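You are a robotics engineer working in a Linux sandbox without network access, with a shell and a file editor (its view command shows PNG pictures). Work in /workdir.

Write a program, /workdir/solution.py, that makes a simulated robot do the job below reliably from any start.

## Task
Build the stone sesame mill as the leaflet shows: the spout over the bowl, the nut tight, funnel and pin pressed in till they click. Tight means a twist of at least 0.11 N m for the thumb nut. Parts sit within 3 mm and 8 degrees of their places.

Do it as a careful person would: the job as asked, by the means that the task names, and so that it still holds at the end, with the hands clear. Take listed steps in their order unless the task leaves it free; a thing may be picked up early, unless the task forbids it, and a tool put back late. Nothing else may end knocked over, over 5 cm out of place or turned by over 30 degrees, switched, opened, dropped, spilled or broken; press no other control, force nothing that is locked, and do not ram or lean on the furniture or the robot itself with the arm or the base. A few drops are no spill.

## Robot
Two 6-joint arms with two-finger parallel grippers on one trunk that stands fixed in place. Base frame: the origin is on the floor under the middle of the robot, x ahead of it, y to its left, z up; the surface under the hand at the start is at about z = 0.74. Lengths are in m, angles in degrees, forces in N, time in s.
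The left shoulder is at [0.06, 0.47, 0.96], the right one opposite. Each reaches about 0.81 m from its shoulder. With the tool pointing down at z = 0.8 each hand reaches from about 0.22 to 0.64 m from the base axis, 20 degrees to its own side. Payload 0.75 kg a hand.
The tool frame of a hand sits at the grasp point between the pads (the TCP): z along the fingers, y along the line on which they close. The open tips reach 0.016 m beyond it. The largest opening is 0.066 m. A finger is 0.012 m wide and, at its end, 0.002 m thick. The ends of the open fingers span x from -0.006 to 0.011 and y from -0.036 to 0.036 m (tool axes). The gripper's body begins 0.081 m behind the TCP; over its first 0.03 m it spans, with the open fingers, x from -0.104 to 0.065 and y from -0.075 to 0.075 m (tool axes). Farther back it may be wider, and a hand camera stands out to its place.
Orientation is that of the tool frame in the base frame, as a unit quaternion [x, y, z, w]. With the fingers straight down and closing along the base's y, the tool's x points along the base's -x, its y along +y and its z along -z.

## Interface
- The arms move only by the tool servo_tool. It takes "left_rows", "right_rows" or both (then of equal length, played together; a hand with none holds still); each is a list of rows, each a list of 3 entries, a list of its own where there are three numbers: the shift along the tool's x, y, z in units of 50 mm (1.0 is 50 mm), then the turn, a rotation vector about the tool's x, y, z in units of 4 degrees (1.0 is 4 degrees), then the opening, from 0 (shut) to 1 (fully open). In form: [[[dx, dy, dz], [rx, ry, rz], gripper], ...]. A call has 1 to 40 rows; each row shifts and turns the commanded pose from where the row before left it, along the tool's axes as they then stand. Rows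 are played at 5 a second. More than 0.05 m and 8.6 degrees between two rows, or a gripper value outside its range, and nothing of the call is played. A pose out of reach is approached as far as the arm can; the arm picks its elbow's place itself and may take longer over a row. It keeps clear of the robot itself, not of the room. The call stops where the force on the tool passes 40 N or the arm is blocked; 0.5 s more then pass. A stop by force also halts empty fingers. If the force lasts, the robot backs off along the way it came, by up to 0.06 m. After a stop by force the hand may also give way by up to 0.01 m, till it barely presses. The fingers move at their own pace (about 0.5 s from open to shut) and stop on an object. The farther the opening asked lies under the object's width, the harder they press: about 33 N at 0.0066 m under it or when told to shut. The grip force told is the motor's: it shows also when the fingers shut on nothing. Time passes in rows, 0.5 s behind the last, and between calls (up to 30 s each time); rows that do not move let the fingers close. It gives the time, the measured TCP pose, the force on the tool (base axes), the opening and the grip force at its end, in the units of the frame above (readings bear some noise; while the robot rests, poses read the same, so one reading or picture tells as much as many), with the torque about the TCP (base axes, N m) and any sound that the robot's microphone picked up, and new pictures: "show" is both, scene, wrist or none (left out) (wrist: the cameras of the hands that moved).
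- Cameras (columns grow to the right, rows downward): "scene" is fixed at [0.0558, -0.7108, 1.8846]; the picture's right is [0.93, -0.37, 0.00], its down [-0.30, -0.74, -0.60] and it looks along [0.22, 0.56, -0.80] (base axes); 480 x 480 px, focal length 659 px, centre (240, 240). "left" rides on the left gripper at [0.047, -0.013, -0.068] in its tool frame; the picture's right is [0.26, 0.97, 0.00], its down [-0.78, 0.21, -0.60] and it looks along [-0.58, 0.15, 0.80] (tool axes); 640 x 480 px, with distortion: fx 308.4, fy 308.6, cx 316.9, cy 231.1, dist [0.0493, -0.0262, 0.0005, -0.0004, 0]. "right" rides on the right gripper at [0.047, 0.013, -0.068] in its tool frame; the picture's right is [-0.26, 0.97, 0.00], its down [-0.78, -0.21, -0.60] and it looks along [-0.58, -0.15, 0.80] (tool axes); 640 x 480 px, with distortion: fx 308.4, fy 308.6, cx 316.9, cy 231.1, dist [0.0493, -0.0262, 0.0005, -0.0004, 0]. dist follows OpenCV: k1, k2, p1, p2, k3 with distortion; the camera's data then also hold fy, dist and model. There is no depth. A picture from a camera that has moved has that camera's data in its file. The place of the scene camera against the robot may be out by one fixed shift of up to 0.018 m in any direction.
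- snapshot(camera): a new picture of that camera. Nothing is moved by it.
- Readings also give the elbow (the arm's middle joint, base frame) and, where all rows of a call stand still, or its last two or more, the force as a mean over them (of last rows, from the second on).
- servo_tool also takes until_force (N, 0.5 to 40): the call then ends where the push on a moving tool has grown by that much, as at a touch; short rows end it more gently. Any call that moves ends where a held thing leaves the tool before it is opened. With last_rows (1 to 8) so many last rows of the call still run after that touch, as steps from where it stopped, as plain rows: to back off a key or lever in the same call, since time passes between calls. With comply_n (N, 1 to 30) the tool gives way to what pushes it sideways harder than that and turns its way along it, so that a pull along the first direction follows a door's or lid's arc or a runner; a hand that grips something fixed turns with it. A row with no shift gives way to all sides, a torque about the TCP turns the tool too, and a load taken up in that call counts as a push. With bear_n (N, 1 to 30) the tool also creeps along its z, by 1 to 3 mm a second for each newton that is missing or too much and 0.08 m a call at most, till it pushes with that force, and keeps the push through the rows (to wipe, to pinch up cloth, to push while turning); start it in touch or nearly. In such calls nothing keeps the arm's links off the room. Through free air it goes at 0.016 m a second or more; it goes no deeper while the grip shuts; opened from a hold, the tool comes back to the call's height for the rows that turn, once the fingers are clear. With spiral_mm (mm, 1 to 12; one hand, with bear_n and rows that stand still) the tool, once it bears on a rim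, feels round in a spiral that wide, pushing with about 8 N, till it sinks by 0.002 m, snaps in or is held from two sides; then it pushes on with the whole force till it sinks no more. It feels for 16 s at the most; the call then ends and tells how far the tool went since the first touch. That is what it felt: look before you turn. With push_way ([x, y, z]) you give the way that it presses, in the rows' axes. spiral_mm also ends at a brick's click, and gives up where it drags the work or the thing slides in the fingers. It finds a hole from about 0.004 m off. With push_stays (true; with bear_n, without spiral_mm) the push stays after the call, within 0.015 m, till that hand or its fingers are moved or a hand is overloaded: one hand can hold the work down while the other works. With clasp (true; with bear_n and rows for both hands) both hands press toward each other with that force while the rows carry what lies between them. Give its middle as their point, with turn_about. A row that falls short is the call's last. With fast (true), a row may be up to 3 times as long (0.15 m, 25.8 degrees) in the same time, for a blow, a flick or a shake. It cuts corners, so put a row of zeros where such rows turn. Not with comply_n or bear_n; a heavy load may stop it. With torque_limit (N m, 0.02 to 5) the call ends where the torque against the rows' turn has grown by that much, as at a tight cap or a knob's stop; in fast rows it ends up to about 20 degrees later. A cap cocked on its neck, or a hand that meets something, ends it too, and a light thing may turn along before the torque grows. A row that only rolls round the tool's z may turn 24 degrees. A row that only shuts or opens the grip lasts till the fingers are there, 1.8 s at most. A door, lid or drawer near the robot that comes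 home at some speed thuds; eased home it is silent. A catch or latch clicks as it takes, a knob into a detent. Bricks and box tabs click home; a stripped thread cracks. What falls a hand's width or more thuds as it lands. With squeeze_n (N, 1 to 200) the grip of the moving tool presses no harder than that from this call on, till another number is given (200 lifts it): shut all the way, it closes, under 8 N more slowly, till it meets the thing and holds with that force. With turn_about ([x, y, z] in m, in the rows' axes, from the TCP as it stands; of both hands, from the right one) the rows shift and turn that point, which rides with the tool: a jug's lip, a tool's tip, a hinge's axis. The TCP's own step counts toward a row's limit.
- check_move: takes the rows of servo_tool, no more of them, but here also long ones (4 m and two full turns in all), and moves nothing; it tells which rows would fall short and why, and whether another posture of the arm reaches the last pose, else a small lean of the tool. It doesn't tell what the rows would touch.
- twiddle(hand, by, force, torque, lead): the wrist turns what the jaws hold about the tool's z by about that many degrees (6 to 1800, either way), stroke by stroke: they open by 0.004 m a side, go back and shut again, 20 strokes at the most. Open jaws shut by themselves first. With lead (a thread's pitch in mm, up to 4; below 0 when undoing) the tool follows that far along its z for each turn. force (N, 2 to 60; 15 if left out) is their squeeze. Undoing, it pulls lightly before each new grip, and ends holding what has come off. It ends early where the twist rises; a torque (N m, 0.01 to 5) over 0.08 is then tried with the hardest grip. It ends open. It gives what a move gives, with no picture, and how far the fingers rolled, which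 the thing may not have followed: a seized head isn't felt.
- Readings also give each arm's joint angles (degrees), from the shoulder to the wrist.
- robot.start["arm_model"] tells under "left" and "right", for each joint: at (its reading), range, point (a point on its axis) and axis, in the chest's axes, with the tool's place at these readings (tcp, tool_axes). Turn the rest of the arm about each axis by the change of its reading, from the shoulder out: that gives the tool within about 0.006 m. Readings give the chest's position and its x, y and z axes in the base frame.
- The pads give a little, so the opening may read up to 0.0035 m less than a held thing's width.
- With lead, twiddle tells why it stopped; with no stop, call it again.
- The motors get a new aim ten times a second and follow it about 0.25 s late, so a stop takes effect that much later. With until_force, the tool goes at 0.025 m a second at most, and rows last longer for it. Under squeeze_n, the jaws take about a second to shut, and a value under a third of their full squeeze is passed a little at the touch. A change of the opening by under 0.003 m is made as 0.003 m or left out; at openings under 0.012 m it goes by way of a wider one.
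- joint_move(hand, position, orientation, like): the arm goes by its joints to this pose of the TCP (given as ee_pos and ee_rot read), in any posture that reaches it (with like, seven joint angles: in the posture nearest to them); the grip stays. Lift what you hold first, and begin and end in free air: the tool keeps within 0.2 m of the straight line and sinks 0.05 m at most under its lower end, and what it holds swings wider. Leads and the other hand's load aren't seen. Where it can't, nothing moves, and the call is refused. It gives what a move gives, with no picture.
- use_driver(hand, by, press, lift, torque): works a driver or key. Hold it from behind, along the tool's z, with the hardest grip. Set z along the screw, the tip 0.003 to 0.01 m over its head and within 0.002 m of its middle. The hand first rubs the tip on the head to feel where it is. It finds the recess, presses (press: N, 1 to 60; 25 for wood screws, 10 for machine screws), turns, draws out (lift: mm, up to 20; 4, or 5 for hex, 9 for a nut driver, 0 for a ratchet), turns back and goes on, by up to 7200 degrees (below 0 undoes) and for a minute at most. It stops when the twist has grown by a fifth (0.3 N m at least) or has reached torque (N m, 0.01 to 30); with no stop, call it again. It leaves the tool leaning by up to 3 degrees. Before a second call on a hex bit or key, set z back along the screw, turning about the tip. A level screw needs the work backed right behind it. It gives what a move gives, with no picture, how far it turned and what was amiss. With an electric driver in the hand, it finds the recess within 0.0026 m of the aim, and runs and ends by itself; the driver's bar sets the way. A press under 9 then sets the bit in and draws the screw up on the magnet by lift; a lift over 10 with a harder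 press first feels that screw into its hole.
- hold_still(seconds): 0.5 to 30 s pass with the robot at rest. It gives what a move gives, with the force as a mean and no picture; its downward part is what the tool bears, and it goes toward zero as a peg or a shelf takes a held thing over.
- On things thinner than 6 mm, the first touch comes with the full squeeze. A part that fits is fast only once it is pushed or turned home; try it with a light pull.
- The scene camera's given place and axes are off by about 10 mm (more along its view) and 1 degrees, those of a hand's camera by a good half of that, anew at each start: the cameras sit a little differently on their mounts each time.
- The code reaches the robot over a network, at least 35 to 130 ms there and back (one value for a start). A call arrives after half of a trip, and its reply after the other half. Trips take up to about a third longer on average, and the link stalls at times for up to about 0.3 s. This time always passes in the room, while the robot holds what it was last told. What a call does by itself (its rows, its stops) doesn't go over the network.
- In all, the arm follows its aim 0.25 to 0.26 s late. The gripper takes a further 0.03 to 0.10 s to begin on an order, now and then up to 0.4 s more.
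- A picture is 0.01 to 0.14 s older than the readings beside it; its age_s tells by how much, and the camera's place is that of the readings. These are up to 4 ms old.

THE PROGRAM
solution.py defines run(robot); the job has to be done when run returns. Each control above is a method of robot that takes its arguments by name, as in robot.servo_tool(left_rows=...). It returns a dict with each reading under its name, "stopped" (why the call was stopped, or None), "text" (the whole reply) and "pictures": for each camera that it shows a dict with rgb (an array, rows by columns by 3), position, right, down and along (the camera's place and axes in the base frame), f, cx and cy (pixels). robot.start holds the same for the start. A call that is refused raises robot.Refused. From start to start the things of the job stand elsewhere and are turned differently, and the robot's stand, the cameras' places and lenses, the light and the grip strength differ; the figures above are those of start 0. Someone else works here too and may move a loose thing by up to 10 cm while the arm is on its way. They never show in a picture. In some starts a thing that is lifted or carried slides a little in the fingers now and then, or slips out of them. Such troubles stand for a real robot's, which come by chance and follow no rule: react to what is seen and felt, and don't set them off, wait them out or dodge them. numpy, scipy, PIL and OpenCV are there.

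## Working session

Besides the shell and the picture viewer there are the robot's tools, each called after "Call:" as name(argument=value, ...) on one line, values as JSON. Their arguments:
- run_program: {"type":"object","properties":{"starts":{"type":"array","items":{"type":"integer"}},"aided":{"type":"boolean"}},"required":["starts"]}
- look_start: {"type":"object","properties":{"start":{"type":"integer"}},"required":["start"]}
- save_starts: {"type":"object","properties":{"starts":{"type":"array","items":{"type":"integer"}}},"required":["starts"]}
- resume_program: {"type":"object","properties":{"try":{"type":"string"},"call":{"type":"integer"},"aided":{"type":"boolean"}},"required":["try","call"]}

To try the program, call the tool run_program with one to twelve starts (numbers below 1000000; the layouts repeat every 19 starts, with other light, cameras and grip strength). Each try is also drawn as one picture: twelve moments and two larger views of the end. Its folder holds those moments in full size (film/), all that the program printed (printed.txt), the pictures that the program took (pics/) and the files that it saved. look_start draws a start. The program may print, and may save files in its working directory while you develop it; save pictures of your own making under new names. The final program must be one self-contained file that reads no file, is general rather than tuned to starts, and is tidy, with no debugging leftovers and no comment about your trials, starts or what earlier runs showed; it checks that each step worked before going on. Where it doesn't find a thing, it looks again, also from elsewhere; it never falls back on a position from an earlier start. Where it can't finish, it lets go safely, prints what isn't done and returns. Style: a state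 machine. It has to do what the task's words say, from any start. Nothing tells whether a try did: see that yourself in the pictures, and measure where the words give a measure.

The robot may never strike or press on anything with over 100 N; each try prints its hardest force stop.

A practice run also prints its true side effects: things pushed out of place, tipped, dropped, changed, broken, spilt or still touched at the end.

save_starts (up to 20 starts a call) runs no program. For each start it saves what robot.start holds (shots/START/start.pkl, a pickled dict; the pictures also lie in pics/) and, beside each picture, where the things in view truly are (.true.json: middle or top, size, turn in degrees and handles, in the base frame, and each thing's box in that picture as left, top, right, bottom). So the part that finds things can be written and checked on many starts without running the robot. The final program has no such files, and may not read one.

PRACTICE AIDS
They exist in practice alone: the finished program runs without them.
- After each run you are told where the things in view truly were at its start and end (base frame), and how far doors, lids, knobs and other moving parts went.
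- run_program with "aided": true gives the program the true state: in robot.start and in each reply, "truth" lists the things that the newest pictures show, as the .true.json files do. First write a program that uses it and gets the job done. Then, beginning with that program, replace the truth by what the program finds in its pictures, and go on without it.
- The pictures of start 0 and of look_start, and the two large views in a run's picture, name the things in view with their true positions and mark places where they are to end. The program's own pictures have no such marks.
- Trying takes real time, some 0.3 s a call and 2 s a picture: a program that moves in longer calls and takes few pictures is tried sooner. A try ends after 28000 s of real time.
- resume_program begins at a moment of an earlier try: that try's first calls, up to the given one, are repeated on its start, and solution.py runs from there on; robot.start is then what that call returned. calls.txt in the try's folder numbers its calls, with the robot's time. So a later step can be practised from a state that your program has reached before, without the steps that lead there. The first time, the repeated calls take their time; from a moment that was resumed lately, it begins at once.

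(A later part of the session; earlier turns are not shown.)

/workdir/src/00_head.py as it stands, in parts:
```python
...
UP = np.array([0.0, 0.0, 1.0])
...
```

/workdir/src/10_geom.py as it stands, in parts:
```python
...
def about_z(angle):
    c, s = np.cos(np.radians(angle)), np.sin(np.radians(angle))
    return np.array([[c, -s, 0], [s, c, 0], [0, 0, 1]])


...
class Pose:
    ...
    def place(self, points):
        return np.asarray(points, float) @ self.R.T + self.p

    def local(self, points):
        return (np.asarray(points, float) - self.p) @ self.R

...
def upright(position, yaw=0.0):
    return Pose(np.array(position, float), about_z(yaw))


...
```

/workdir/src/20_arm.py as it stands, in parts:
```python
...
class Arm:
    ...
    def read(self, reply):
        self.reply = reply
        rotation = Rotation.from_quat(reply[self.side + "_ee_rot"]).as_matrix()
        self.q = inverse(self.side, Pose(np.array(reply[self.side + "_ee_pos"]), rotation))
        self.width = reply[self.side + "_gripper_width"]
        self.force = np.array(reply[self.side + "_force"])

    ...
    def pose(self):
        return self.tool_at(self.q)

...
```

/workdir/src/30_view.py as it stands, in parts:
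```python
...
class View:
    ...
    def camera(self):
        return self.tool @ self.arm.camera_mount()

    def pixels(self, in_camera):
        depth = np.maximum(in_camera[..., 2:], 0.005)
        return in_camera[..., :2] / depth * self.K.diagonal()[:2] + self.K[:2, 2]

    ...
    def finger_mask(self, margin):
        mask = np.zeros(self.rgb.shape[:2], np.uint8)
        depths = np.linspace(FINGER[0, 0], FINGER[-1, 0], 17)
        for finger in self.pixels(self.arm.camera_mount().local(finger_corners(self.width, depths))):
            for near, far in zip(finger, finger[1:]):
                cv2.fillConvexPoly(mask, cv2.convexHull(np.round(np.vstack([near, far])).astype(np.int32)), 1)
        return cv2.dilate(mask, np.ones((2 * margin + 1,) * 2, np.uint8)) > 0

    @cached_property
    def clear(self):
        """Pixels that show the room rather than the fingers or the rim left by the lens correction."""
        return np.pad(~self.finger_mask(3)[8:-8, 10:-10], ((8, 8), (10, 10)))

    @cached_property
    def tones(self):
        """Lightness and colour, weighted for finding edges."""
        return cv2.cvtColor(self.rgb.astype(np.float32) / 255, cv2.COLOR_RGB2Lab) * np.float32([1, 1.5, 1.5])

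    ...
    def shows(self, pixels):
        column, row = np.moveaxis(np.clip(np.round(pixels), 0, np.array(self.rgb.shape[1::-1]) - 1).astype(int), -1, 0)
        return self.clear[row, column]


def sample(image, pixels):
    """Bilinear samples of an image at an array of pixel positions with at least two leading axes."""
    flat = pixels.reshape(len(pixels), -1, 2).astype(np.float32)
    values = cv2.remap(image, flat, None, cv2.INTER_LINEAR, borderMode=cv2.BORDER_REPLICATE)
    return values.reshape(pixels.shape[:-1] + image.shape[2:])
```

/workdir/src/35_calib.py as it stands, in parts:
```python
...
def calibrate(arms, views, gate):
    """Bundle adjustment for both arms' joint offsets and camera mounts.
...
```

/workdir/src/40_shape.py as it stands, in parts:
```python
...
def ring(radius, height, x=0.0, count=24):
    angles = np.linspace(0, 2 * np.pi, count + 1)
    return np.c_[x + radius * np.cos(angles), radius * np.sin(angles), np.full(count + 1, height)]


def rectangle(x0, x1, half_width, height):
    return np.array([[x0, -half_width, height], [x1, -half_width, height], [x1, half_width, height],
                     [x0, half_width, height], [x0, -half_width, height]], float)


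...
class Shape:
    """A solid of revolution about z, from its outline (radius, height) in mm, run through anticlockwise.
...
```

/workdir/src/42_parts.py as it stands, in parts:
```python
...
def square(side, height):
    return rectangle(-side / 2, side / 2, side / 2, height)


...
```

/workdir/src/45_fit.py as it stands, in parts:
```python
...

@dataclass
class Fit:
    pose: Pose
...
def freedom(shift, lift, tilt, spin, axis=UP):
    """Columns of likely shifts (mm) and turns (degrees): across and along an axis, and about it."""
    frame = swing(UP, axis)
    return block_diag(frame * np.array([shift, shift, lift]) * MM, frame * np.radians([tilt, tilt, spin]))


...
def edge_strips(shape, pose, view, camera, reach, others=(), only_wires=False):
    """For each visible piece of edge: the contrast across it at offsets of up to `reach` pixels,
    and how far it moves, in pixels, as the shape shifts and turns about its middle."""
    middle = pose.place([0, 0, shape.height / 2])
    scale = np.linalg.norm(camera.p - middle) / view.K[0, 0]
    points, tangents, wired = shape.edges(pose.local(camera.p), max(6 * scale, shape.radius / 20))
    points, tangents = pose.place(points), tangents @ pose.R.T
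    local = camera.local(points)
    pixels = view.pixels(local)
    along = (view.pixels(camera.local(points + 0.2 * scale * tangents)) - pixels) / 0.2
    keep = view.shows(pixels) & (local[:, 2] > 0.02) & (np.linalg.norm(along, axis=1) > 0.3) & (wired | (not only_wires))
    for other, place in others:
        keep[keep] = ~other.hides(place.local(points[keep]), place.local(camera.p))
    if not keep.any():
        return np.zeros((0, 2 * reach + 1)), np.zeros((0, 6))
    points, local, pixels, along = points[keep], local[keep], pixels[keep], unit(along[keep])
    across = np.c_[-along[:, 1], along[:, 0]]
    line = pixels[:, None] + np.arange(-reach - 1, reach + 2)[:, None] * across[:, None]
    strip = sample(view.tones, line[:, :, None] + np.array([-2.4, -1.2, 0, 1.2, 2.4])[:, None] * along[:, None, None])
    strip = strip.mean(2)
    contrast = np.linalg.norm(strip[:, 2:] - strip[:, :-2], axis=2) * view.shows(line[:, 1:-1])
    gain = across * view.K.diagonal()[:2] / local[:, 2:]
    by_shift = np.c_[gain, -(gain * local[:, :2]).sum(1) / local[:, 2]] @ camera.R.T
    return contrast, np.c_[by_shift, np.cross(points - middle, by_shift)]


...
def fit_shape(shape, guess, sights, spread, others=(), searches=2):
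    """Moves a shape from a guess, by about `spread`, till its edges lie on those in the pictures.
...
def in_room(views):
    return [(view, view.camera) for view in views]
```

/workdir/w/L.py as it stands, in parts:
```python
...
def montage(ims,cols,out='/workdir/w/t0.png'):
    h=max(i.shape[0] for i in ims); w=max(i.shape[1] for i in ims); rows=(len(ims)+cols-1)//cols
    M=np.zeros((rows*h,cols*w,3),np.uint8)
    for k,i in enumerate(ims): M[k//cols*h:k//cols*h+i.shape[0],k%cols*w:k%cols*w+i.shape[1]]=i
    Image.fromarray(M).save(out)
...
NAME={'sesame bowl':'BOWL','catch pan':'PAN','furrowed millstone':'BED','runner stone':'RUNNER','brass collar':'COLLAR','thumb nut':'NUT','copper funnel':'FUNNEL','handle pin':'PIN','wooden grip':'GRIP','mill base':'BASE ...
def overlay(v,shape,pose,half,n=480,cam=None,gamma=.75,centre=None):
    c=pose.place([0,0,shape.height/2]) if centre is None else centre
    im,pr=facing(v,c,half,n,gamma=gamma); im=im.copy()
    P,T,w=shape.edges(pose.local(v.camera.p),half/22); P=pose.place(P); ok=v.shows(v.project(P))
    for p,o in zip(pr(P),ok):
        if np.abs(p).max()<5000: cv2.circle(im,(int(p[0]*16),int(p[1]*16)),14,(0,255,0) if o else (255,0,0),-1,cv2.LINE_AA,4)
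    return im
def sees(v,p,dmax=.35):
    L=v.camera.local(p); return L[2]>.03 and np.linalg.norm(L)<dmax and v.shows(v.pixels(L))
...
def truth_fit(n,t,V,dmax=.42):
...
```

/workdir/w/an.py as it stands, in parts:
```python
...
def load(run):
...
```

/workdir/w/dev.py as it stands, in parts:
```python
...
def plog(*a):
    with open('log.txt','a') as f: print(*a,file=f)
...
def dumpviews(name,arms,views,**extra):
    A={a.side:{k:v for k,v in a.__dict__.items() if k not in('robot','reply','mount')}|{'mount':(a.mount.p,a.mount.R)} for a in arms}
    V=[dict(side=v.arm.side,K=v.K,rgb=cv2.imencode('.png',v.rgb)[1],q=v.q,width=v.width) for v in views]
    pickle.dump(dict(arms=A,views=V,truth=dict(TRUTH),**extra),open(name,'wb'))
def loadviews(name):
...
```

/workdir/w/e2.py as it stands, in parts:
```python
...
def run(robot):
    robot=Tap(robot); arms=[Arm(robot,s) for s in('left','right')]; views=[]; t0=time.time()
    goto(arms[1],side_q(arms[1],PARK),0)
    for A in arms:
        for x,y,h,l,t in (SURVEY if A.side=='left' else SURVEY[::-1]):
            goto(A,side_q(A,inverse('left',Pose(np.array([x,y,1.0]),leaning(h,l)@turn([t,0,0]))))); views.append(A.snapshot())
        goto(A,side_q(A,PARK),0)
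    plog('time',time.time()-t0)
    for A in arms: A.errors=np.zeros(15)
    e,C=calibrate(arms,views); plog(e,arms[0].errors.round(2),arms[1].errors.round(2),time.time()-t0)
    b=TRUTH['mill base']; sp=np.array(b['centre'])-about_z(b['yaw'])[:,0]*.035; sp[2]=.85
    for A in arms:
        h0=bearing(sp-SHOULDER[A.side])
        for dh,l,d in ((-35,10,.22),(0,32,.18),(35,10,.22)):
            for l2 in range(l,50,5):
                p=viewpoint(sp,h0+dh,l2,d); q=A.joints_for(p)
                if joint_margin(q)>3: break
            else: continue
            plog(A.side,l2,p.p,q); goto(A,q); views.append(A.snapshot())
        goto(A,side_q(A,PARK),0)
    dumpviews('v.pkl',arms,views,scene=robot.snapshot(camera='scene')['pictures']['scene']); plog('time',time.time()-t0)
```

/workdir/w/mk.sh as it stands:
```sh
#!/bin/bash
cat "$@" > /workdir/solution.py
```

View /workdir/w/t0.png

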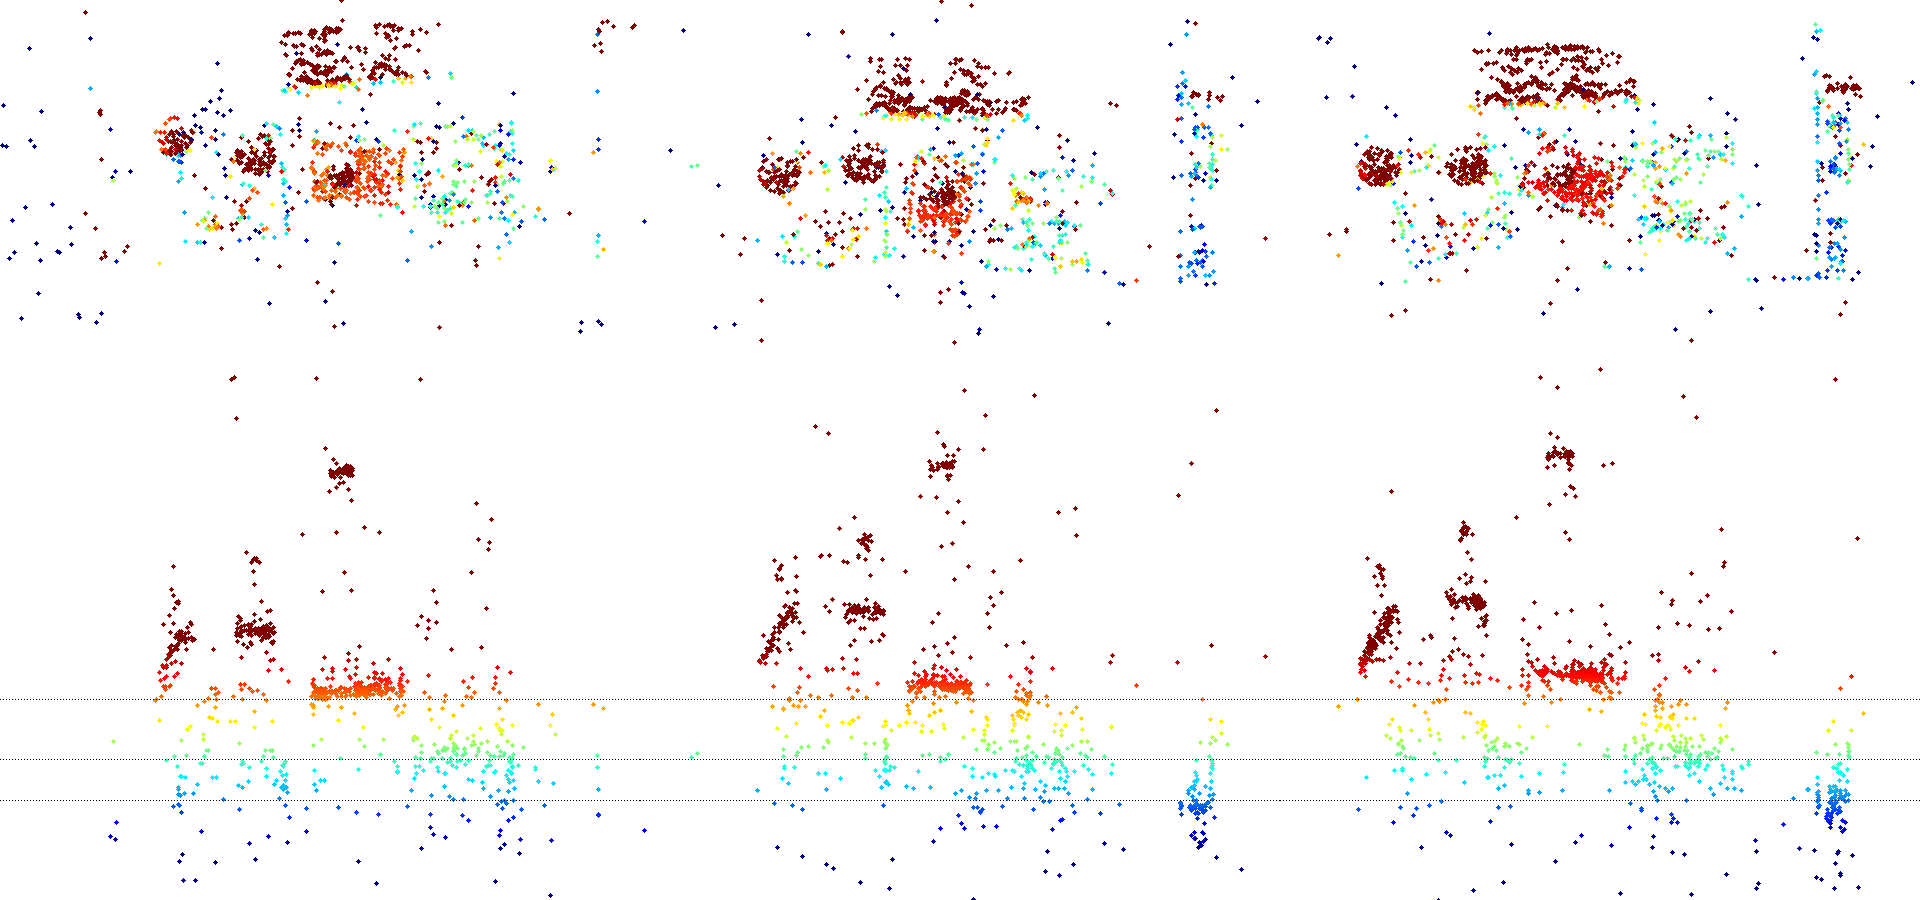

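```bash
cd /workdir; python3 - <<'E'
s=open('src/30_view.py').read()
a=s.index('    @cached_property\n    def tones'); b=s.index('    @cached_property\n    def features')
s=s[:a]+s[b:]
open('src/30_view.py','w').write(s)
s=open('src/45_fit.py').read()
s=s.replace("""    strip = sample(view.tones, line[:, :, None] + np.array([-2.4, -1.2, 0, 1.2, 2.4])[:, None] * along[:, None, None])
    strip = strip.mean(2)
""","""    strip = sample(view.rgb, line[:, :, None] + np.array([-2.4, -1.2, 0, 1.2, 2.4])[:, None] * along[:, None, None])
    strip = strip.mean(2) @ OPPONENTS
""").replace("@dataclass\nclass Fit","OPPONENTS = np.array([[0.12, 0.21, 0.06], [0.6, -0.6, 0.0], [0.25, 0.25, -0.5]]).T\n\n\n@dataclass\nclass Fit")
open('src/45_fit.py','w').write(s)
s=open('w/e2.py').read()
s=s.replace("e,C=calibrate(arms,views);","calibrate(arms,views,10); e,C=calibrate(arms,views,.7);").replace("    dumpviews('v.pkl',arms,views,","    e,C=calibrate(arms,views,.7); plog(e,len(calibrate.info[0]))\n    dumpviews('v.pkl',arms,views,points=calibrate.info[0],")
open('w/e2.py','w').write(s)
E
w/mk.sh src/*.py w/dev.py w/e2.py; (for i in $(seq 1 30); do sleep 10; echo $(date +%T) $(free -m | sed -n 2p) $(pgrep -c python); done > w/mem.txt &) 
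```

```text
(no output)
```

Call:
run_program(starts=[2,3,4,6,7,8,9,10], aided=true)

```text
start 2: the program ran to its end; ended at 94 s after 54 calls; force stops 0; side effects: none; picture: runs/012_start2/film.png
truly, at the start (base frame, m): mill base middle [0.523, 0.019, 0.826], turned -94.0 degrees; sesame bowl middle [0.388, 0.13, 0.757], turned -83.0 degrees; catch pan middle [0.439, 0.331, 0.756], turned -91.0 degrees; furrowed millstone middle [0.609, 0.409, 0.766], turned -156.0 degrees; runner stone middle [0.566, 0.256, 0.769], turned -91.0 degrees; brass collar middle [0.365, -0.326, 0.754], turned -173.0 degrees; wooden grip middle [0.465, -0.35, 0.771], turned -155.0 degrees; thumb nut middle [0.348, 0.015, 0.748], turned -62.0 degrees; copper funnel middle [0.577, -0.159, 0.76], turned 136.0 degrees; handle pin middle [0.477, -0.297, 0.756], turned -136.0 degrees; millstone board middle [0.491, 0.319, 0.744], turned -91.0 degrees; mill fittings board middle [0.496, -0.274, 0.751], turned -89.0 degrees
truly, at the end (base frame, m): mill base middle [0.523, 0.019, 0.826], turned -94.0 degrees; sesame bowl middle [0.388, 0.13, 0.757], turned -83.0 degrees; catch pan middle [0.439, 0.331, 0.756], turned -91.0 degrees; furrowed millstone middle [0.609, 0.409, 0.766], turned -156.0 degrees; runner stone middle [0.566, 0.256, 0.769], turned -91.0 degrees; brass collar middle [0.365, -0.326, 0.754], turned -173.0 degrees; wooden grip middle [0.465, -0.35, 0.771], turned -155.0 degrees; thumb nut middle [0.348, 0.015, 0.748], turned -62.0 degrees; copper funnel middle [0.577, -0.159, 0.76], turned 136.0 degrees; handle pin middle [0.477, -0.297, 0.756], turned -136.0 degrees; blue tea bowl middle [0.473, -0.688, 0.763], turned -90.0 degrees

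start 3: the program ran to its end; ended at 94 s after 54 calls; force stops 0; side effects: none; picture: runs/012_start3/film.png
truly, at the start (base frame, m): mill base middle [0.42, 0.008, 0.826], turned -89.0 degrees; sesame bowl middle [0.26, 0.041, 0.757], turned -34.0 degrees; catch pan middle [0.325, 0.344, 0.756], turned -91.0 degrees; furrowed millstone middle [0.533, 0.381, 0.764], turned -166.0 degrees; runner stone middle [0.491, 0.231, 0.769], turned 93.0 degrees; brass collar middle [0.484, -0.178, 0.754], turned 14.0 degrees; wooden grip middle [0.454, -0.367, 0.771], turned 6.0 degrees; thumb nut middle [0.272, -0.042, 0.748], turned 12.0 degrees; copper funnel middle [0.27, -0.095, 0.752], turned 47.0 degrees; handle pin middle [0.379, -0.287, 0.756], turned -44.0 degrees; mill fittings board middle [0.405, -0.265, 0.751], turned -90.0 degrees; millstone board middle [0.376, 0.332, 0.744], turned -91.0 degrees; sesame mill leaflet middle [0.693, 0.034, 0.873], turned -96.0 degrees
truly, at the end (base frame, m): mill base middle [0.42, 0.008, 0.826], turned -89.0 degrees; sesame bowl middle [0.26, 0.041, 0.757], turned -34.0 degrees; catch pan middle [0.325, 0.344, 0.756], turned -91.0 degrees; furrowed millstone middle [0.533, 0.381, 0.764], turned -166.0 degrees; runner stone middle [0.491, 0.231, 0.769], turned 93.0 degrees; brass collar middle [0.484, -0.178, 0.754], turned 14.0 degrees; wooden grip middle [0.454, -0.367, 0.771], turned 6.0 degrees; thumb nut middle [0.272, -0.042, 0.748], turned 12.0 degrees; copper funnel middle [0.27, -0.095, 0.752], turned 47.0 degrees; handle pin middle [0.379, -0.287, 0.756], turned -44.0 degrees; blue tea bowl middle [0.373, -0.688, 0.763], turned -90.0 degrees; millstone board middle [0.376, 0.332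, 0.744], turned -91.0 degrees

start 4: the program ran to its end; ended at 95 s after 54 calls; force stops 0; side effects: none; picture: runs/012_start4/film.png
truly, at the start (base frame, m): mill base middle [0.454, 0.062, 0.826], turned -99.0 degrees; sesame bowl middle [0.372, -0.397, 0.757], turned -169.0 degrees; catch pan middle [0.385, 0.338, 0.756], turned -8.0 degrees; furrowed millstone middle [0.629, 0.502, 0.764], turned 23.0 degrees; runner stone middle [0.549, 0.312, 0.769], turned -92.0 degrees; brass collar middle [0.324, 0.107, 0.746], turned 102.0 degrees; wooden grip middle [0.432, -0.309, 0.771], turned -22.0 degrees; thumb nut middle [0.336, -0.139, 0.756], turned -48.0 degrees; copper funnel middle [0.361, -0.225, 0.76], turned -111.0 degrees; handle pin middle [0.411, -0.151, 0.756], turned -120.0 degrees; mill fittings board middle [0.449, -0.208, 0.751], turned -92.0 degrees; millstone board middle [0.476, 0.377, 0.744], turned -92.0 degrees
truly, at the end (base frame, m): mill base middle [0.454, 0.062, 0.826], turned -99.0 degrees; sesame bowl middle [0.372, -0.397, 0.757], turned -169.0 degrees; catch pan middle [0.385, 0.338, 0.756], turned -8.0 degrees; furrowed millstone middle [0.629, 0.502, 0.764], turned 23.0 degrees; runner stone middle [0.549, 0.312, 0.769], turned -92.0 degrees; brass collar middle [0.324, 0.107, 0.746], turned 102.0 degrees; wooden grip middle [0.432, -0.309, 0.771], turned -22.0 degrees; copper funnel middle [0.361, -0.225, 0.76], turned -111.0 degrees; handle pin middle [0.411, -0.151, 0.756], turned -120.0 degrees; blue tea bowl middle [0.423, -0.638, 0.763], turned -90.0 degrees; millstone board middle [0.476, 0.377, 0.744], turned -92.0 degrees

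start 6: the program ran to its end; ended at 92 s after 54 calls; force stops 0; side effects: none; picture: runs/012_start6/film.png
truly, at the start (base frame, m): mill base middle [0.505, -0.018, 0.826], turned -14.0 degrees; sesame bowl middle [0.504, -0.425, 0.757], turned -180.0 degrees; catch pan middle [0.43, 0.387, 0.756], turned 174.0 degrees; furrowed millstone middle [0.629, 0.439, 0.763], turned -84.0 degrees; runner stone middle [0.61, 0.264, 0.769], turned 88.0 degrees; brass collar middle [0.387, -0.438, 0.746], turned 104.0 degrees; wooden grip middle [0.472, -0.349, 0.771], turned 24.0 degrees; thumb nut middle [0.348, -0.305, 0.748], turned 76.0 degrees; copper funnel middle [0.613, -0.193, 0.76], turned 105.0 degrees; handle pin middle [0.465, -0.262, 0.756], turned 50.0 degrees; mill fittings board middle [0.505, -0.265, 0.751], turned -90.0 degrees; millstone board middle [0.513, 0.286, 0.744], turned -91.0 degrees
truly, at the end (base frame, m): mill base middle [0.505, -0.018, 0.826], turned -14.0 degrees; sesame bowl middle [0.504, -0.425, 0.757], turned -180.0 degrees; catch pan middle [0.43, 0.387, 0.756], turned 174.0 degrees; furrowed millstone middle [0.629, 0.439, 0.763], turned -84.0 degrees; runner stone middle [0.61, 0.264, 0.769], turned 88.0 degrees; brass collar middle [0.387, -0.438, 0.746], turned 104.0 degrees; wooden grip middle [0.472, -0.349, 0.771], turned 24.0 degrees; thumb nut middle [0.348, -0.305, 0.748], turned 76.0 degrees; copper funnel middle [0.613, -0.193, 0.76], turned 105.0 degrees; handle pin middle [0.465, -0.262, 0.756], turned 50.0 degrees; blue tea bowl middle [0.473, -0.688, 0.763], turned -90.0 degrees

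start 7: the program ran to its end; ended at 92 s after 54 calls; force stops 0; side effects: none; picture: runs/012_start7/film.png
truly, at the start (base frame, m): mill base middle [0.469, 0.069, 0.826], turned -92.0 degrees; sesame bowl middle [0.363, -0.228, 0.765], turned -82.0 degrees; catch pan middle [0.365, 0.318, 0.756], turned -88.0 degrees; furrowed millstone middle [0.562, 0.469, 0.766], turned -177.0 degrees; runner stone middle [0.549, 0.3, 0.769], turned -89.0 degrees; brass collar middle [0.53, -0.343, 0.752], turned 94.0 degrees; wooden grip middle [0.507, -0.296, 0.771], turned -89.0 degrees; thumb nut middle [0.398, -0.348, 0.753], turned 5.0 degrees; copper funnel middle [0.483, -0.379, 0.752], turned 119.0 degrees; handle pin middle [0.47, -0.198, 0.756], turned 73.0 degrees; mill fittings board middle [0.476, -0.215, 0.751], turned -89.0 degrees; millstone board middle [0.472, 0.36, 0.744], turned -89.0 degrees
truly, at the end (base frame, m): mill base middle [0.469, 0.069, 0.826], turned -92.0 degrees; sesame bowl middle [0.363, -0.228, 0.765], turned -82.0 degrees; catch pan middle [0.365, 0.318, 0.756], turned -88.0 degrees; furrowed millstone middle [0.562, 0.469, 0.766], turned -177.0 degrees; runner stone middle [0.549, 0.3, 0.769], turned -89.0 degrees; brass collar middle [0.53, -0.343, 0.752], turned 94.0 degrees; wooden grip middle [0.507, -0.296, 0.771], turned -89.0 degrees; thumb nut middle [0.398, -0.348, 0.753], turned 5.0 degrees; copper funnel middle [0.483, -0.379, 0.752], turned 119.0 degrees; handle pin middle [0.47, -0.198, 0.756], turned 73.0 degrees; blue tea bowl middle [0.423, -0.638, 0.763], turned -90.0 degrees; millstone board middle [0.472, 0.36, 0.744], turned -89.0 degrees

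start 8: the program ran to its end; ended at 92 s after 54 calls; force stops 0; side effects: none; picture: runs/012_start8/film.png
truly, at the start (base frame, m): mill base middle [0.462, -0.03, 0.826], turned 167.0 degrees; sesame bowl middle [0.346, -0.261, 0.765], turned -137.0 degrees; catch pan middle [0.376, 0.28, 0.756], turned -82.0 degrees; runner stone middle [0.513, 0.226, 0.769], turned -82.0 degrees; brass collar middle [0.53, -0.257, 0.754], turned 71.0 degrees; wooden grip middle [0.507, -0.384, 0.771], turned 80.0 degrees; thumb nut middle [0.38, -0.353, 0.756], turned -74.0 degrees; copper funnel middle [0.344, -0.424, 0.76], turned -30.0 degrees; handle pin middle [0.46, -0.366, 0.756], turned 11.0 degrees; millstone board middle [0.429, 0.277, 0.744], turned -82.0 degrees; mill fittings board middle [0.456, -0.319, 0.751], turned -83.0 degrees
truly, at the end (base frame, m): mill base middle [0.462, -0.03, 0.826], turned 167.0 degrees; sesame bowl middle [0.346, -0.261, 0.765], turned -137.0 degrees; catch pan middle [0.376, 0.28, 0.756], turned -82.0 degrees; furrowed millstone middle [0.53, 0.411, 0.766], turned -68.0 degrees; runner stone middle [0.513, 0.226, 0.769], turned -82.0 degrees; brass collar middle [0.53, -0.257, 0.754], turned 71.0 degrees; wooden grip middle [0.507, -0.384, 0.771], turned 80.0 degrees; thumb nut middle [0.38, -0.353, 0.756], turned -74.0 degrees; copper funnel middle [0.344, -0.424, 0.76], turned -30.0 degrees; handle pin middle [0.46, -0.366, 0.756], turned 11.0 degrees; blue tea bowl middle [0.423, -0.738, 0.763], turned -90.0 degrees

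start 9: the program ran to its end; ended at 90 s after 54 calls; force stops 0; side effects: none; picture: runs/012_start9/film.png
truly, at the start (base frame, m): mill base middle [0.453, 0.017, 0.826], turned -83.0 degrees; sesame bowl middle [0.292, -0.456, 0.757], turned -136.0 degrees; catch pan middle [0.347, 0.329, 0.756], turned -93.0 degrees; furrowed millstone middle [0.542, 0.427, 0.766], turned 142.0 degrees; runner stone middle [0.472, 0.249, 0.769], turned -93.0 degrees; brass collar middle [0.35, -0.351, 0.754], turned 80.0 degrees; wooden grip middle [0.399, -0.327, 0.771], turned 13.0 degrees; thumb nut middle [0.296, -0.355, 0.756], turned 123.0 degrees; copper funnel middle [0.517, -0.158, 0.76], turned -93.0 degrees; handle pin middle [0.389, -0.247, 0.756], turned 90.0 degrees; millstone board middle [0.399, 0.315, 0.744], turned -93.0 degrees; mill fittings board middle [0.405, -0.265, 0.751], turned -90.0 degrees
truly, at the end (base frame, m): mill base middle [0.453, 0.017, 0.826], turned -83.0 degrees; sesame bowl middle [0.292, -0.456, 0.757], turned -136.0 degrees; catch pan middle [0.347, 0.329, 0.756], turned -93.0 degrees; furrowed millstone middle [0.542, 0.427, 0.766], turned 142.0 degrees; runner stone middle [0.472, 0.249, 0.769], turned -93.0 degrees; brass collar middle [0.35, -0.351, 0.754], turned 80.0 degrees; wooden grip middle [0.399, -0.327, 0.771], turned 13.0 degrees; thumb nut middle [0.296, -0.355, 0.756], turned 123.0 degrees; copper funnel middle [0.517, -0.158, 0.76], turned -93.0 degrees; handle pin middle [0.389, -0.247, 0.756], turned 90.0 degrees; blue tea bowl middle [0.373, -0.688, 0.763], turned -90.0 degrees; millstone board middle [0.399, 0.315, 0.744], turned -93.0 degrees

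start 10: the program ran to its end; ended at 91 s after 54 calls; force stops 0; side effects: none; picture: runs/012_start10/film.png
truly, at the start (base frame, m): mill base middle [0.404, 0.015, 0.826], turned 175.0 degrees; sesame bowl middle [0.318, 0.157, 0.757], turned 61.0 degrees; catch pan middle [0.326, 0.379, 0.756], turned -82.0 degrees; furrowed millstone middle [0.471, 0.5, 0.766], turned 122.0 degrees; runner stone middle [0.499, 0.311, 0.769], turned -82.0 degrees; brass collar middle [0.484, -0.232, 0.754], turned -165.0 degrees; wooden grip middle [0.39, -0.293, 0.771], turned 26.0 degrees; thumb nut middle [0.277, -0.355, 0.751], turned -108.0 degrees; copper funnel middle [0.491, -0.312, 0.76], turned 53.0 degrees; handle pin middle [0.367, -0.256, 0.756], turned -4.0 degrees; millstone board middle [0.414, 0.362, 0.744], turned -82.0 degrees; mill fittings board middle [0.394, -0.217, 0.751], turned -89.0 degrees; sesame mill leaflet middle [0.72, 0.024, 0.873], turned -87.0 degrees
truly, at the end (base frame, m): mill base middle [0.404, 0.015, 0.826], turned 175.0 degrees; sesame bowl middle [0.318, 0.157, 0.757], turned 61.0 degrees; catch pan middle [0.326, 0.379, 0.756], turned -82.0 degrees; furrowed millstone middle [0.471, 0.5, 0.766], turned 122.0 degrees; runner stone middle [0.499, 0.311, 0.769], turned -82.0 degrees; brass collar middle [0.484, -0.232, 0.754], turned -165.0 degrees; wooden grip middle [0.39, -0.293, 0.771], turned 26.0 degrees; copper funnel middle [0.491, -0.312, 0.76], turned 53.0 degrees; handle pin middle [0.367, -0.256, 0.756], turned -4.0 degrees; blue tea bowl middle [0.373, -0.638, 0.763], turned -90.0 degrees; millstone board middle [0.414, 0.362, 0.744], turned -82.0 degrees
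```

```bash
cd /workdir; cat w/mem.txt | cut -c1-70 | head -24; tail -qn 2 runs/012_*/log.txt
```

```text
18:45:24 Mem: 3984 286 3563 13 354 3698 1
18:45:34 Mem: 3984 471 3366 13 366 3513 9
18:45:44 Mem: 3984 512 3335 13 356 3472 9
18:45:54 Mem: 3984 527 3322 13 354 3456 9
18:46:04 Mem: 3984 765 3075 13 364 3219 17
18:46:14 Mem: 3984 796 3031 13 376 3187 17
18:46:24 Mem: 3984 1121 2689 13 394 2863 17
18:46:34 Mem: 3984 975 2827 13 402 3009 17
18:46:44 Mem: 3984 1237 2556 13 411 2746 17
18:46:54 Mem: 3984 1197 2595 13 413 2786 17
18:47:04 Mem: 3984 744 2985 13 477 3240 11
18:47:14 Mem: 3984 735 2981 13 489 3248 8
18:47:24 Mem: 3984 364 3310 13 532 3620 1
0.22171324510147347 1475
time 76.30341386795044
0.20110040636351964 1818
time 84.811443567276
0.1865382558486647 1546
time 76.26176166534424
0.21336884590643557 1494
time 84.13912749290466
0.2057988890120457 1326
time 78.23356461524963
0.1930577746764474 1533
time 84.03499579429626
0.16750402314288562 1794
time 78.29989433288574
0.19714443729662917 1582
time 84.17102456092834
```

```bash
cd /workdir; cat >> w/L.py <<'E'
SV={**{s:f'/workdir/w/sv{s}.pkl' for s in (0,1,5)},**{s:f'/workdir/runs/012_start{s}/v.pkl' for s in (2,3,4,6,7,8,9,10)}}
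def tune(build,par,cases,keys=None,steps=(1,.5,.25),spread=None,rounds=2):
    "cases: [pose, views]; coordinate ascent on support"
    spread=freedom(.6,.6,.4,.6) if spread is None else spread
    def ev(p,keep=False):
        sh=build(**p); s=0
        for c in cases:
            f=fit_shape(sh,c[0],in_room(c[1]),spread,searches=0); s+=f.support
            if keep: c[0]=f.pose
        return s/len(cases)
    ev(par,True); best=ev(par); print('start %.3f'%best)
    for st in steps:
        for r in range(rounds):
            for k in keys or par:
                for d in (st,-st):
                    while True:
                        p=dict(par); p[k]+=d; s=ev(p)
                        if s>best+.0005: par,best=p,s
                        else: break
            ev(par,True); best=ev(par)
        print('%.3f'%best,{k:round(v,2) for k,v in par.items()})
    return par
E
cat > w/t.py <<'E'
exec(open('w/L.py').read())
def build(ph=22,x0=-80,x1=150,pw=75,pr=30,pr2=30,pz=66,sq=7,sz=104,sr=6,rz=152,tr=4,ringx=100,ringr=22,ringz=23):
    corners=[([(a*sq,b*sq,pz),(a*sq,b*sq,sz)],f) for a in(1,-1) for b in(1,-1) for f in [(a,b,0)]]
    return Shape([(0,ph),(pr2,ph),(pr,pz-1),(pr-1,pz),(sr,pz),(sr,rz-2),(tr,rz),(tr,171),(tr-1,172),(0,172)],[(rectangle(x0,x1,pw,ph),UP),(ring(ringr,ringz,ringx),UP)]+corners)
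ims=[]
for s in (0,4):
    arms,V,D=loadviews(SV[s]); t=D['truth']['mill base']; g=upright(np.array(t['centre'])-about_z(t['yaw'])[:,0]*.035-[0,0,.086],t['yaw'])
    sh=build(); f=fit_shape(sh,g,in_room([v for v in V if sees(v,g.p+[0,0,.03])]),freedom(4,2,.3,1)); print(f.support,f.pose.p-g.p)
    ims+=[overlay(v,sh,f.pose,.11,n=640,gamma=.6) for v in (V[19],V[22],V[20])]
montage(ims,3)
E
python3 w/t.py
```

```text
0.40138141946941275 [ 0.0017 -0.0024 -0.0009]
0.3407073946660299 [-0.0001 -0.0022 -0.0023]
```

View /workdir/w/t0.png

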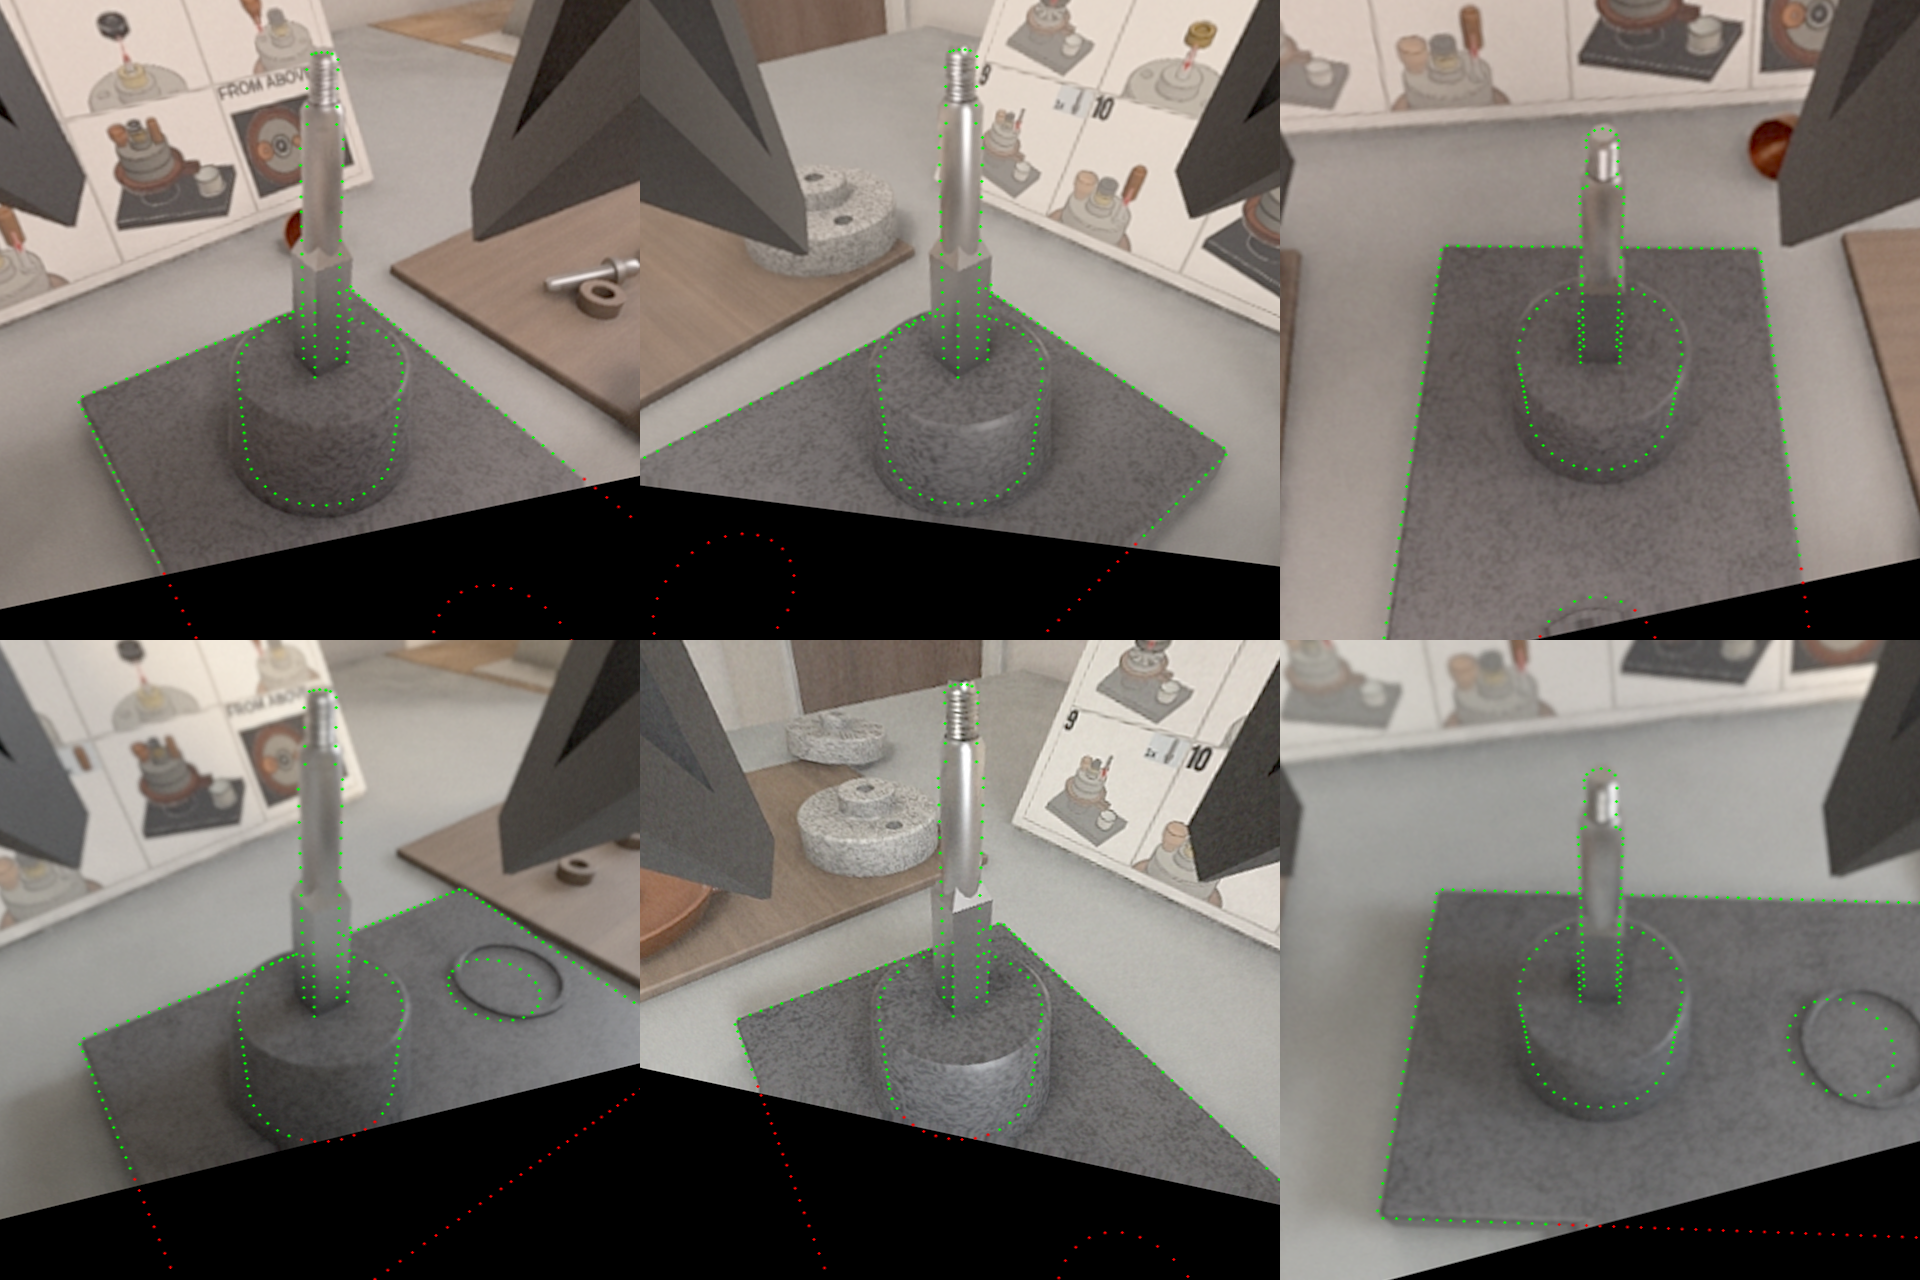

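```bash
cd /workdir; cat > w/t.py <<'E'
exec(open('w/L.py').read())
def build(ph,x0,x1,pw,pr,pr2,pz,sq,sz,sr,rz,tr,ringx,ringr,ringz,top):
    corners=[([(a*sq,b*sq,pz),(a*sq,b*sq,sz)],f) for a in(1,-1) for b in(1,-1) for f in [(a,b,0)]]
    return Shape([(0,ph),(pr2,ph),(pr,pz-1),(pr-1,pz),(sr,pz),(sr,rz-2),(tr,rz),(tr,top-1),(tr-1,top),(0,top)],[(rectangle(x0,x1,pw,ph),UP),(ring(ringr,ringz,ringx),UP)]+corners)
par=dict(ph=22,x0=-80,x1=150,pw=75,pr=32,pr2=35,pz=66,sq=7,sz=104,sr=6,rz=152,tr=4,ringx=110,ringr=25,ringz=23,top=172)
cases=[]
for s in (1,4,5):
    arms,V,D=loadviews(SV[s]); t=D['truth']['mill base']; g=upright(np.array(t['centre'])-about_z(t['yaw'])[:,0]*.035-[0,0,.086],t['yaw'])
    vs=[v for v in V if sees(v,g.p+[0,0,.03],.3)]; f=fit_shape(build(**par),g,in_room(vs),freedom(4,2,.3,1)); cases.append([f.pose,vs])
tune(build,par,cases,keys=[k for k in par if k not in('top','sz')],steps=(1,.5),rounds=1)
E
cat > w/t2.py <<'E'
exec(open('w/L.py').read())
arms,V,D=loadviews('w/close13.pkl'); T=D['truth']; P0=pickle.load(open('w/poses13.pkl','rb'))
def cases(n,layouts=(),dmax=.3):
    c=np.array(T[n]['centre']); S=NAME[n]; out=[]
    for v,(s,m) in zip(V,D['names']):
        if m==n and sees(v,c) and (s=='006' or v.arm.side=='left'):
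            f=fit_shape(globals()[S],Pose(*P0[S]),in_room([v]),freedom(1.5,1,1,1.5)); out.append([f.pose,[v]])
    for s in layouts:
        a,V2,D2=loadviews(SV[s]); f,vs,d=truth_fit(n,D2['truth'][n],V2,dmax)
        if f and f.support>.35: out.append([f.pose,vs])
    print(n,len(out)); return out
sp=freedom(1,1,.7,1)
tune(lambda r0,r1,ri,zc:Shape([(0,0),(r0,0),(r1,zc),(r1-.7,34),(ri,34),(17,3),(0,3)]),dict(r0=21,r1=29,ri=26,zc=33),cases('sesame bowl',(0,4,8)),keys=['r0','ri','zc'],spread=sp,rounds=1)
tune(lambda ri,c,h:Shape([(ri,0),(13-c,0),(13,c),(13,h-c),(13-c,h),(ri,h)]),dict(ri=6.5,c=.6,h=12),cases('brass collar'),steps=(.25,),spread=sp)
tune(lambda ri,c,z0,c2:Shape([(ri,0),(9,0),(9,z0),(15-c2,z0),(15,z0+c2),(15,16-c),(15-c,16),(ri,16)]),dict(ri=4.3,c=1,z0=4,c2=1),cases('thumb nut'),steps=(.5,.25),spread=sp)
tune(lambda r0,rp,zc,zp,rs,zs,zk,R,ri:Shape([(3.5,0),(r0,0),(rp,zc),(rp,zp),(rs,zp),(rs,zs),(R,zk),(R,44),(ri,44),(ri,zk),(3.5,11)]),dict(r0=4.5,rp=5.6,zc=2,zp=10,rs=8,zs=13,zk=32,R=17,ri=16),cases('copper funnel'),steps=(.5,.25),spread=sp,rounds=1)
tune(lambda r0,rp,zc,zp,zf,rf,rs,zs,r1:Shape([(0,0),(r0,0),(rp,zc),(rp,zp),(rf,zp),(rf,zf),(rs,zf),(rs,zs),(r1,56),(0,56)]),dict(r0=4.6,rp=5.8,zc=2,zp=12,zf=16,rf=9,rs=5,zs=53,r1=3),cases('handle pin'),steps=(.5,.25),spread=sp,rounds=1)
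tune(lambda r0,z1,r1,z2,r2,r3:Shape([(0,0),(r0,0),(r1,z1),(r2,z2),(r3,46),(0,46)]),dict(r0=9,z1=20,r1=11,z2=40,r2=11,r3=8),cases('wooden grip',(0,4,8)),steps=(1,.25),spread=sp,rounds=1)
tune(lambda r0,zr,rt,ri,hr,hz,sq,sw,sz,sx:Shape([(0,0),(r0,0),(70,zr),(rt,17),(ri,17),(58,4),(hr,4),(hr,hz),(0,hz)],[(square(sq,hz),UP)]+[([(72,y,sz),(sx,y,sz)],UP) for y in (-sw,sw)]+[([(sx,-sw,3),(sx,sw,3)],UP)],notch=12),dict(r0=62,zr=15,rt=69,ri=66.5,hr=20,hz=14,sq=15,sw=13,sz=12,sx=98),cases('catch pan',(0,4)),steps=(1,.25),spread=sp,rounds=1)
tune(lambda R,h,c,hr,sq,c2:Shape([(0,0),(R,0),(R,h-c),(R-c,h),(hr,h),(hr,36-c2),(hr-c2,36),(0,36)],[(square(sq,36),UP)]),dict(R=49.5,h=24,c=1,hr=15,sq=15,c2=1),cases('furrowed millstone',(8,9,10)),steps=(1,.25),spread=sp,rounds=1)
tune(lambda h,c,hr,ri,hx,hq,c2:Shape([(ri,0),(50,0),(50,h-c),(50-c,h),(hr,h),(hr,42-c2),(hr-c2,42),(ri,42)],[(ring(hq,h,x,12),UP) for x in (-hx,hx)]),dict(h=28,c=2,hr=20,ri=6.4,hx=36,hq=6,c2=1),cases('runner stone',(0,4,8)),steps=(1,.25),spread=sp,rounds=1)
E
(python3 w/t.py > w/o1.txt 2>&1 &); time python3 w/t2.py; cat w/o1.txt
```

```text
sesame bowl 3
start 0.618
0.733 {'r0': 22, 'r1': 29, 'ri': 26, 'zc': 34}
0.747 {'r0': 21.5, 'r1': 29, 'ri': 26, 'zc': 34}
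0.750 {'r0': 21.75, 'r1': 29, 'ri': 26, 'zc': 34}
brass collar 2
start 0.642
0.654 {'ri': 6.5, 'c': 0.35, 'h': 12.25}
thumb nut 4
start 0.828
0.831 {'ri': 4.3, 'c': 1.5, 'z0': 4, 'c2': 1}
0.834 {'ri': 4.3, 'c': 1.25, 'z0': 4.25, 'c2': 1}
copper funnel 4
start 0.534
0.635 {'r0': 5.0, 'rp': 5.6, 'zc': 2.5, 'zp': 12.0, 'rs': 8.5, 'zs': 13, 'zk': 32, 'R': 16.5, 'ri': 16}
0.664 {'r0': 4.5, 'rp': 5.6, 'zc': 2.5, 'zp': 11.75, 'rs': 8.5, 'zs': 12.75, 'zk': 31.75, 'R': 16.5, 'ri': 16.25}
handle pin 3
start 0.462
0.466 {'r0': 4.6, 'rp': 5.8, 'zc': 1.0, 'zp': 12, 'zf': 16, 'rf': 9, 'rs': 5, 'zs': 53, 'r1': 3}
0.471 {'r0': 4.6, 'rp': 5.8, 'zc': 1.25, 'zp': 12, 'zf': 16, 'rf': 9, 'rs': 5, 'zs': 53, 'r1': 3}
wooden grip 3
start 0.508
0.542 {'r0': 9, 'z1': 21, 'r1': 11, 'z2': 42, 'r2': 11, 'r3': 8}
0.628 {'r0': 9.75, 'z1': 21.25, 'r1': 11.5, 'z2': 41.75, 'r2': 11, 'r3': 7.75}
catch pan 4
start 0.549
0.655 {'r0': 62, 'zr': 16, 'rt': 70, 'ri': 66.5, 'hr': 20, 'hz': 14, 'sq': 14, 'sw': 13, 'sz': 12, 'sx': 98}
0.692 {'r0': 62, 'zr': 16.5, 'rt': 70, 'ri': 66.5, 'hr': 19.75, 'hz': 14, 'sq': 14.25, 'sw': 13, 'sz': 12.25, 'sx': 98}
furrowed millstone 2
start 0.539
0.755 {'R': 50.5, 'h': 24, 'c': -6, 'hr': 15, 'sq': 15, 'c2': -1}
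0.775 {'R': 51.0, 'h': 24, 'c': -6, 'hr': 15.25, 'sq': 15, 'c2': -1.75}
runner stone 3
start 0.619
0.653 {'h': 29, 'c': 2, 'hr': 20, 'ri': 6.4, 'hx': 36, 'hq': 6, 'c2': 0}
0.719 {'h': 28.25, 'c': 1.75, 'hr': 20, 'ri': 6.4, 'hx': 36, 'hq': 6.25, 'c2': 0}
real	0m9.915s
user	0m9.536s
sys	0m0.190s
```

```bash
cd /workdir; sleep 20; cat w/o1.txt; cat > w/t2.py <<'E'
exec(open('w/L.py').read())
arms,V,D=loadviews(SV[1]); T=D['truth']; t=T['mill fittings board']; print(t)
ims=[]
for s in (1,4,8):
    arms,V,D=loadviews(SV[s]); t=D['truth']['mill fittings board']; B=upright(t['centre'],t['yaw'])
    u,w=np.meshgrid(np.arange(-.16,.16,.0005),np.arange(.16,-.16,-.0005)); P=B.place(np.stack([u,w,0*u+.007],-1))
    acc=np.zeros(u.shape+(3,)); W=np.zeros(u.shape)+1e-9
    for v in V[9:18]:
        L=v.camera.local(P); px=v.pixels(L); k=v.shows(px)*(L[...,2]>.05)*((v.camera.p[2]-.75)/np.linalg.norm(L,axis=-1))**8
        acc+=sample(v.rgb,px)*k[...,None]; W+=k
    im=(255*(acc/W[...,None]/255)**.7).astype(np.uint8); im[::100,::4]=0; im[::4,::100]=0; ims.append(im)
montage(ims,3)
E
python3 w/t2.py
```

```text
start 0.392
0.447 {'ph': 21, 'x0': -80, 'x1': 149, 'pw': 75, 'pr': 33, 'pr2': 37, 'pz': 66, 'sq': 7, 'sz': 104, 'sr': 6, 'rz': 154, 'tr': 4, 'ringx': 110, 'ringr': 26, 'ringz': 24, 'top': 172}
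0.457 {'ph': 20.5, 'x0': -80, 'x1': 149, 'pw': 74.5, 'pr': 33, 'pr2': 37, 'pz': 65.0, 'sq': 7, 'sz': 104, 'sr': 6, 'rz': 154, 'tr': 4, 'ringx': 110, 'ringr': 26, 'ringz': 24, 'top': 172}
{'name': 'mill fittings board', 'centre': [0.505, -0.365, 0.751], 'size': [0.25, 0.27, 0.022], 'yaw': -90.0, 'tilt': 0, 'foot_top_z': [0.74, 0.762]}
```

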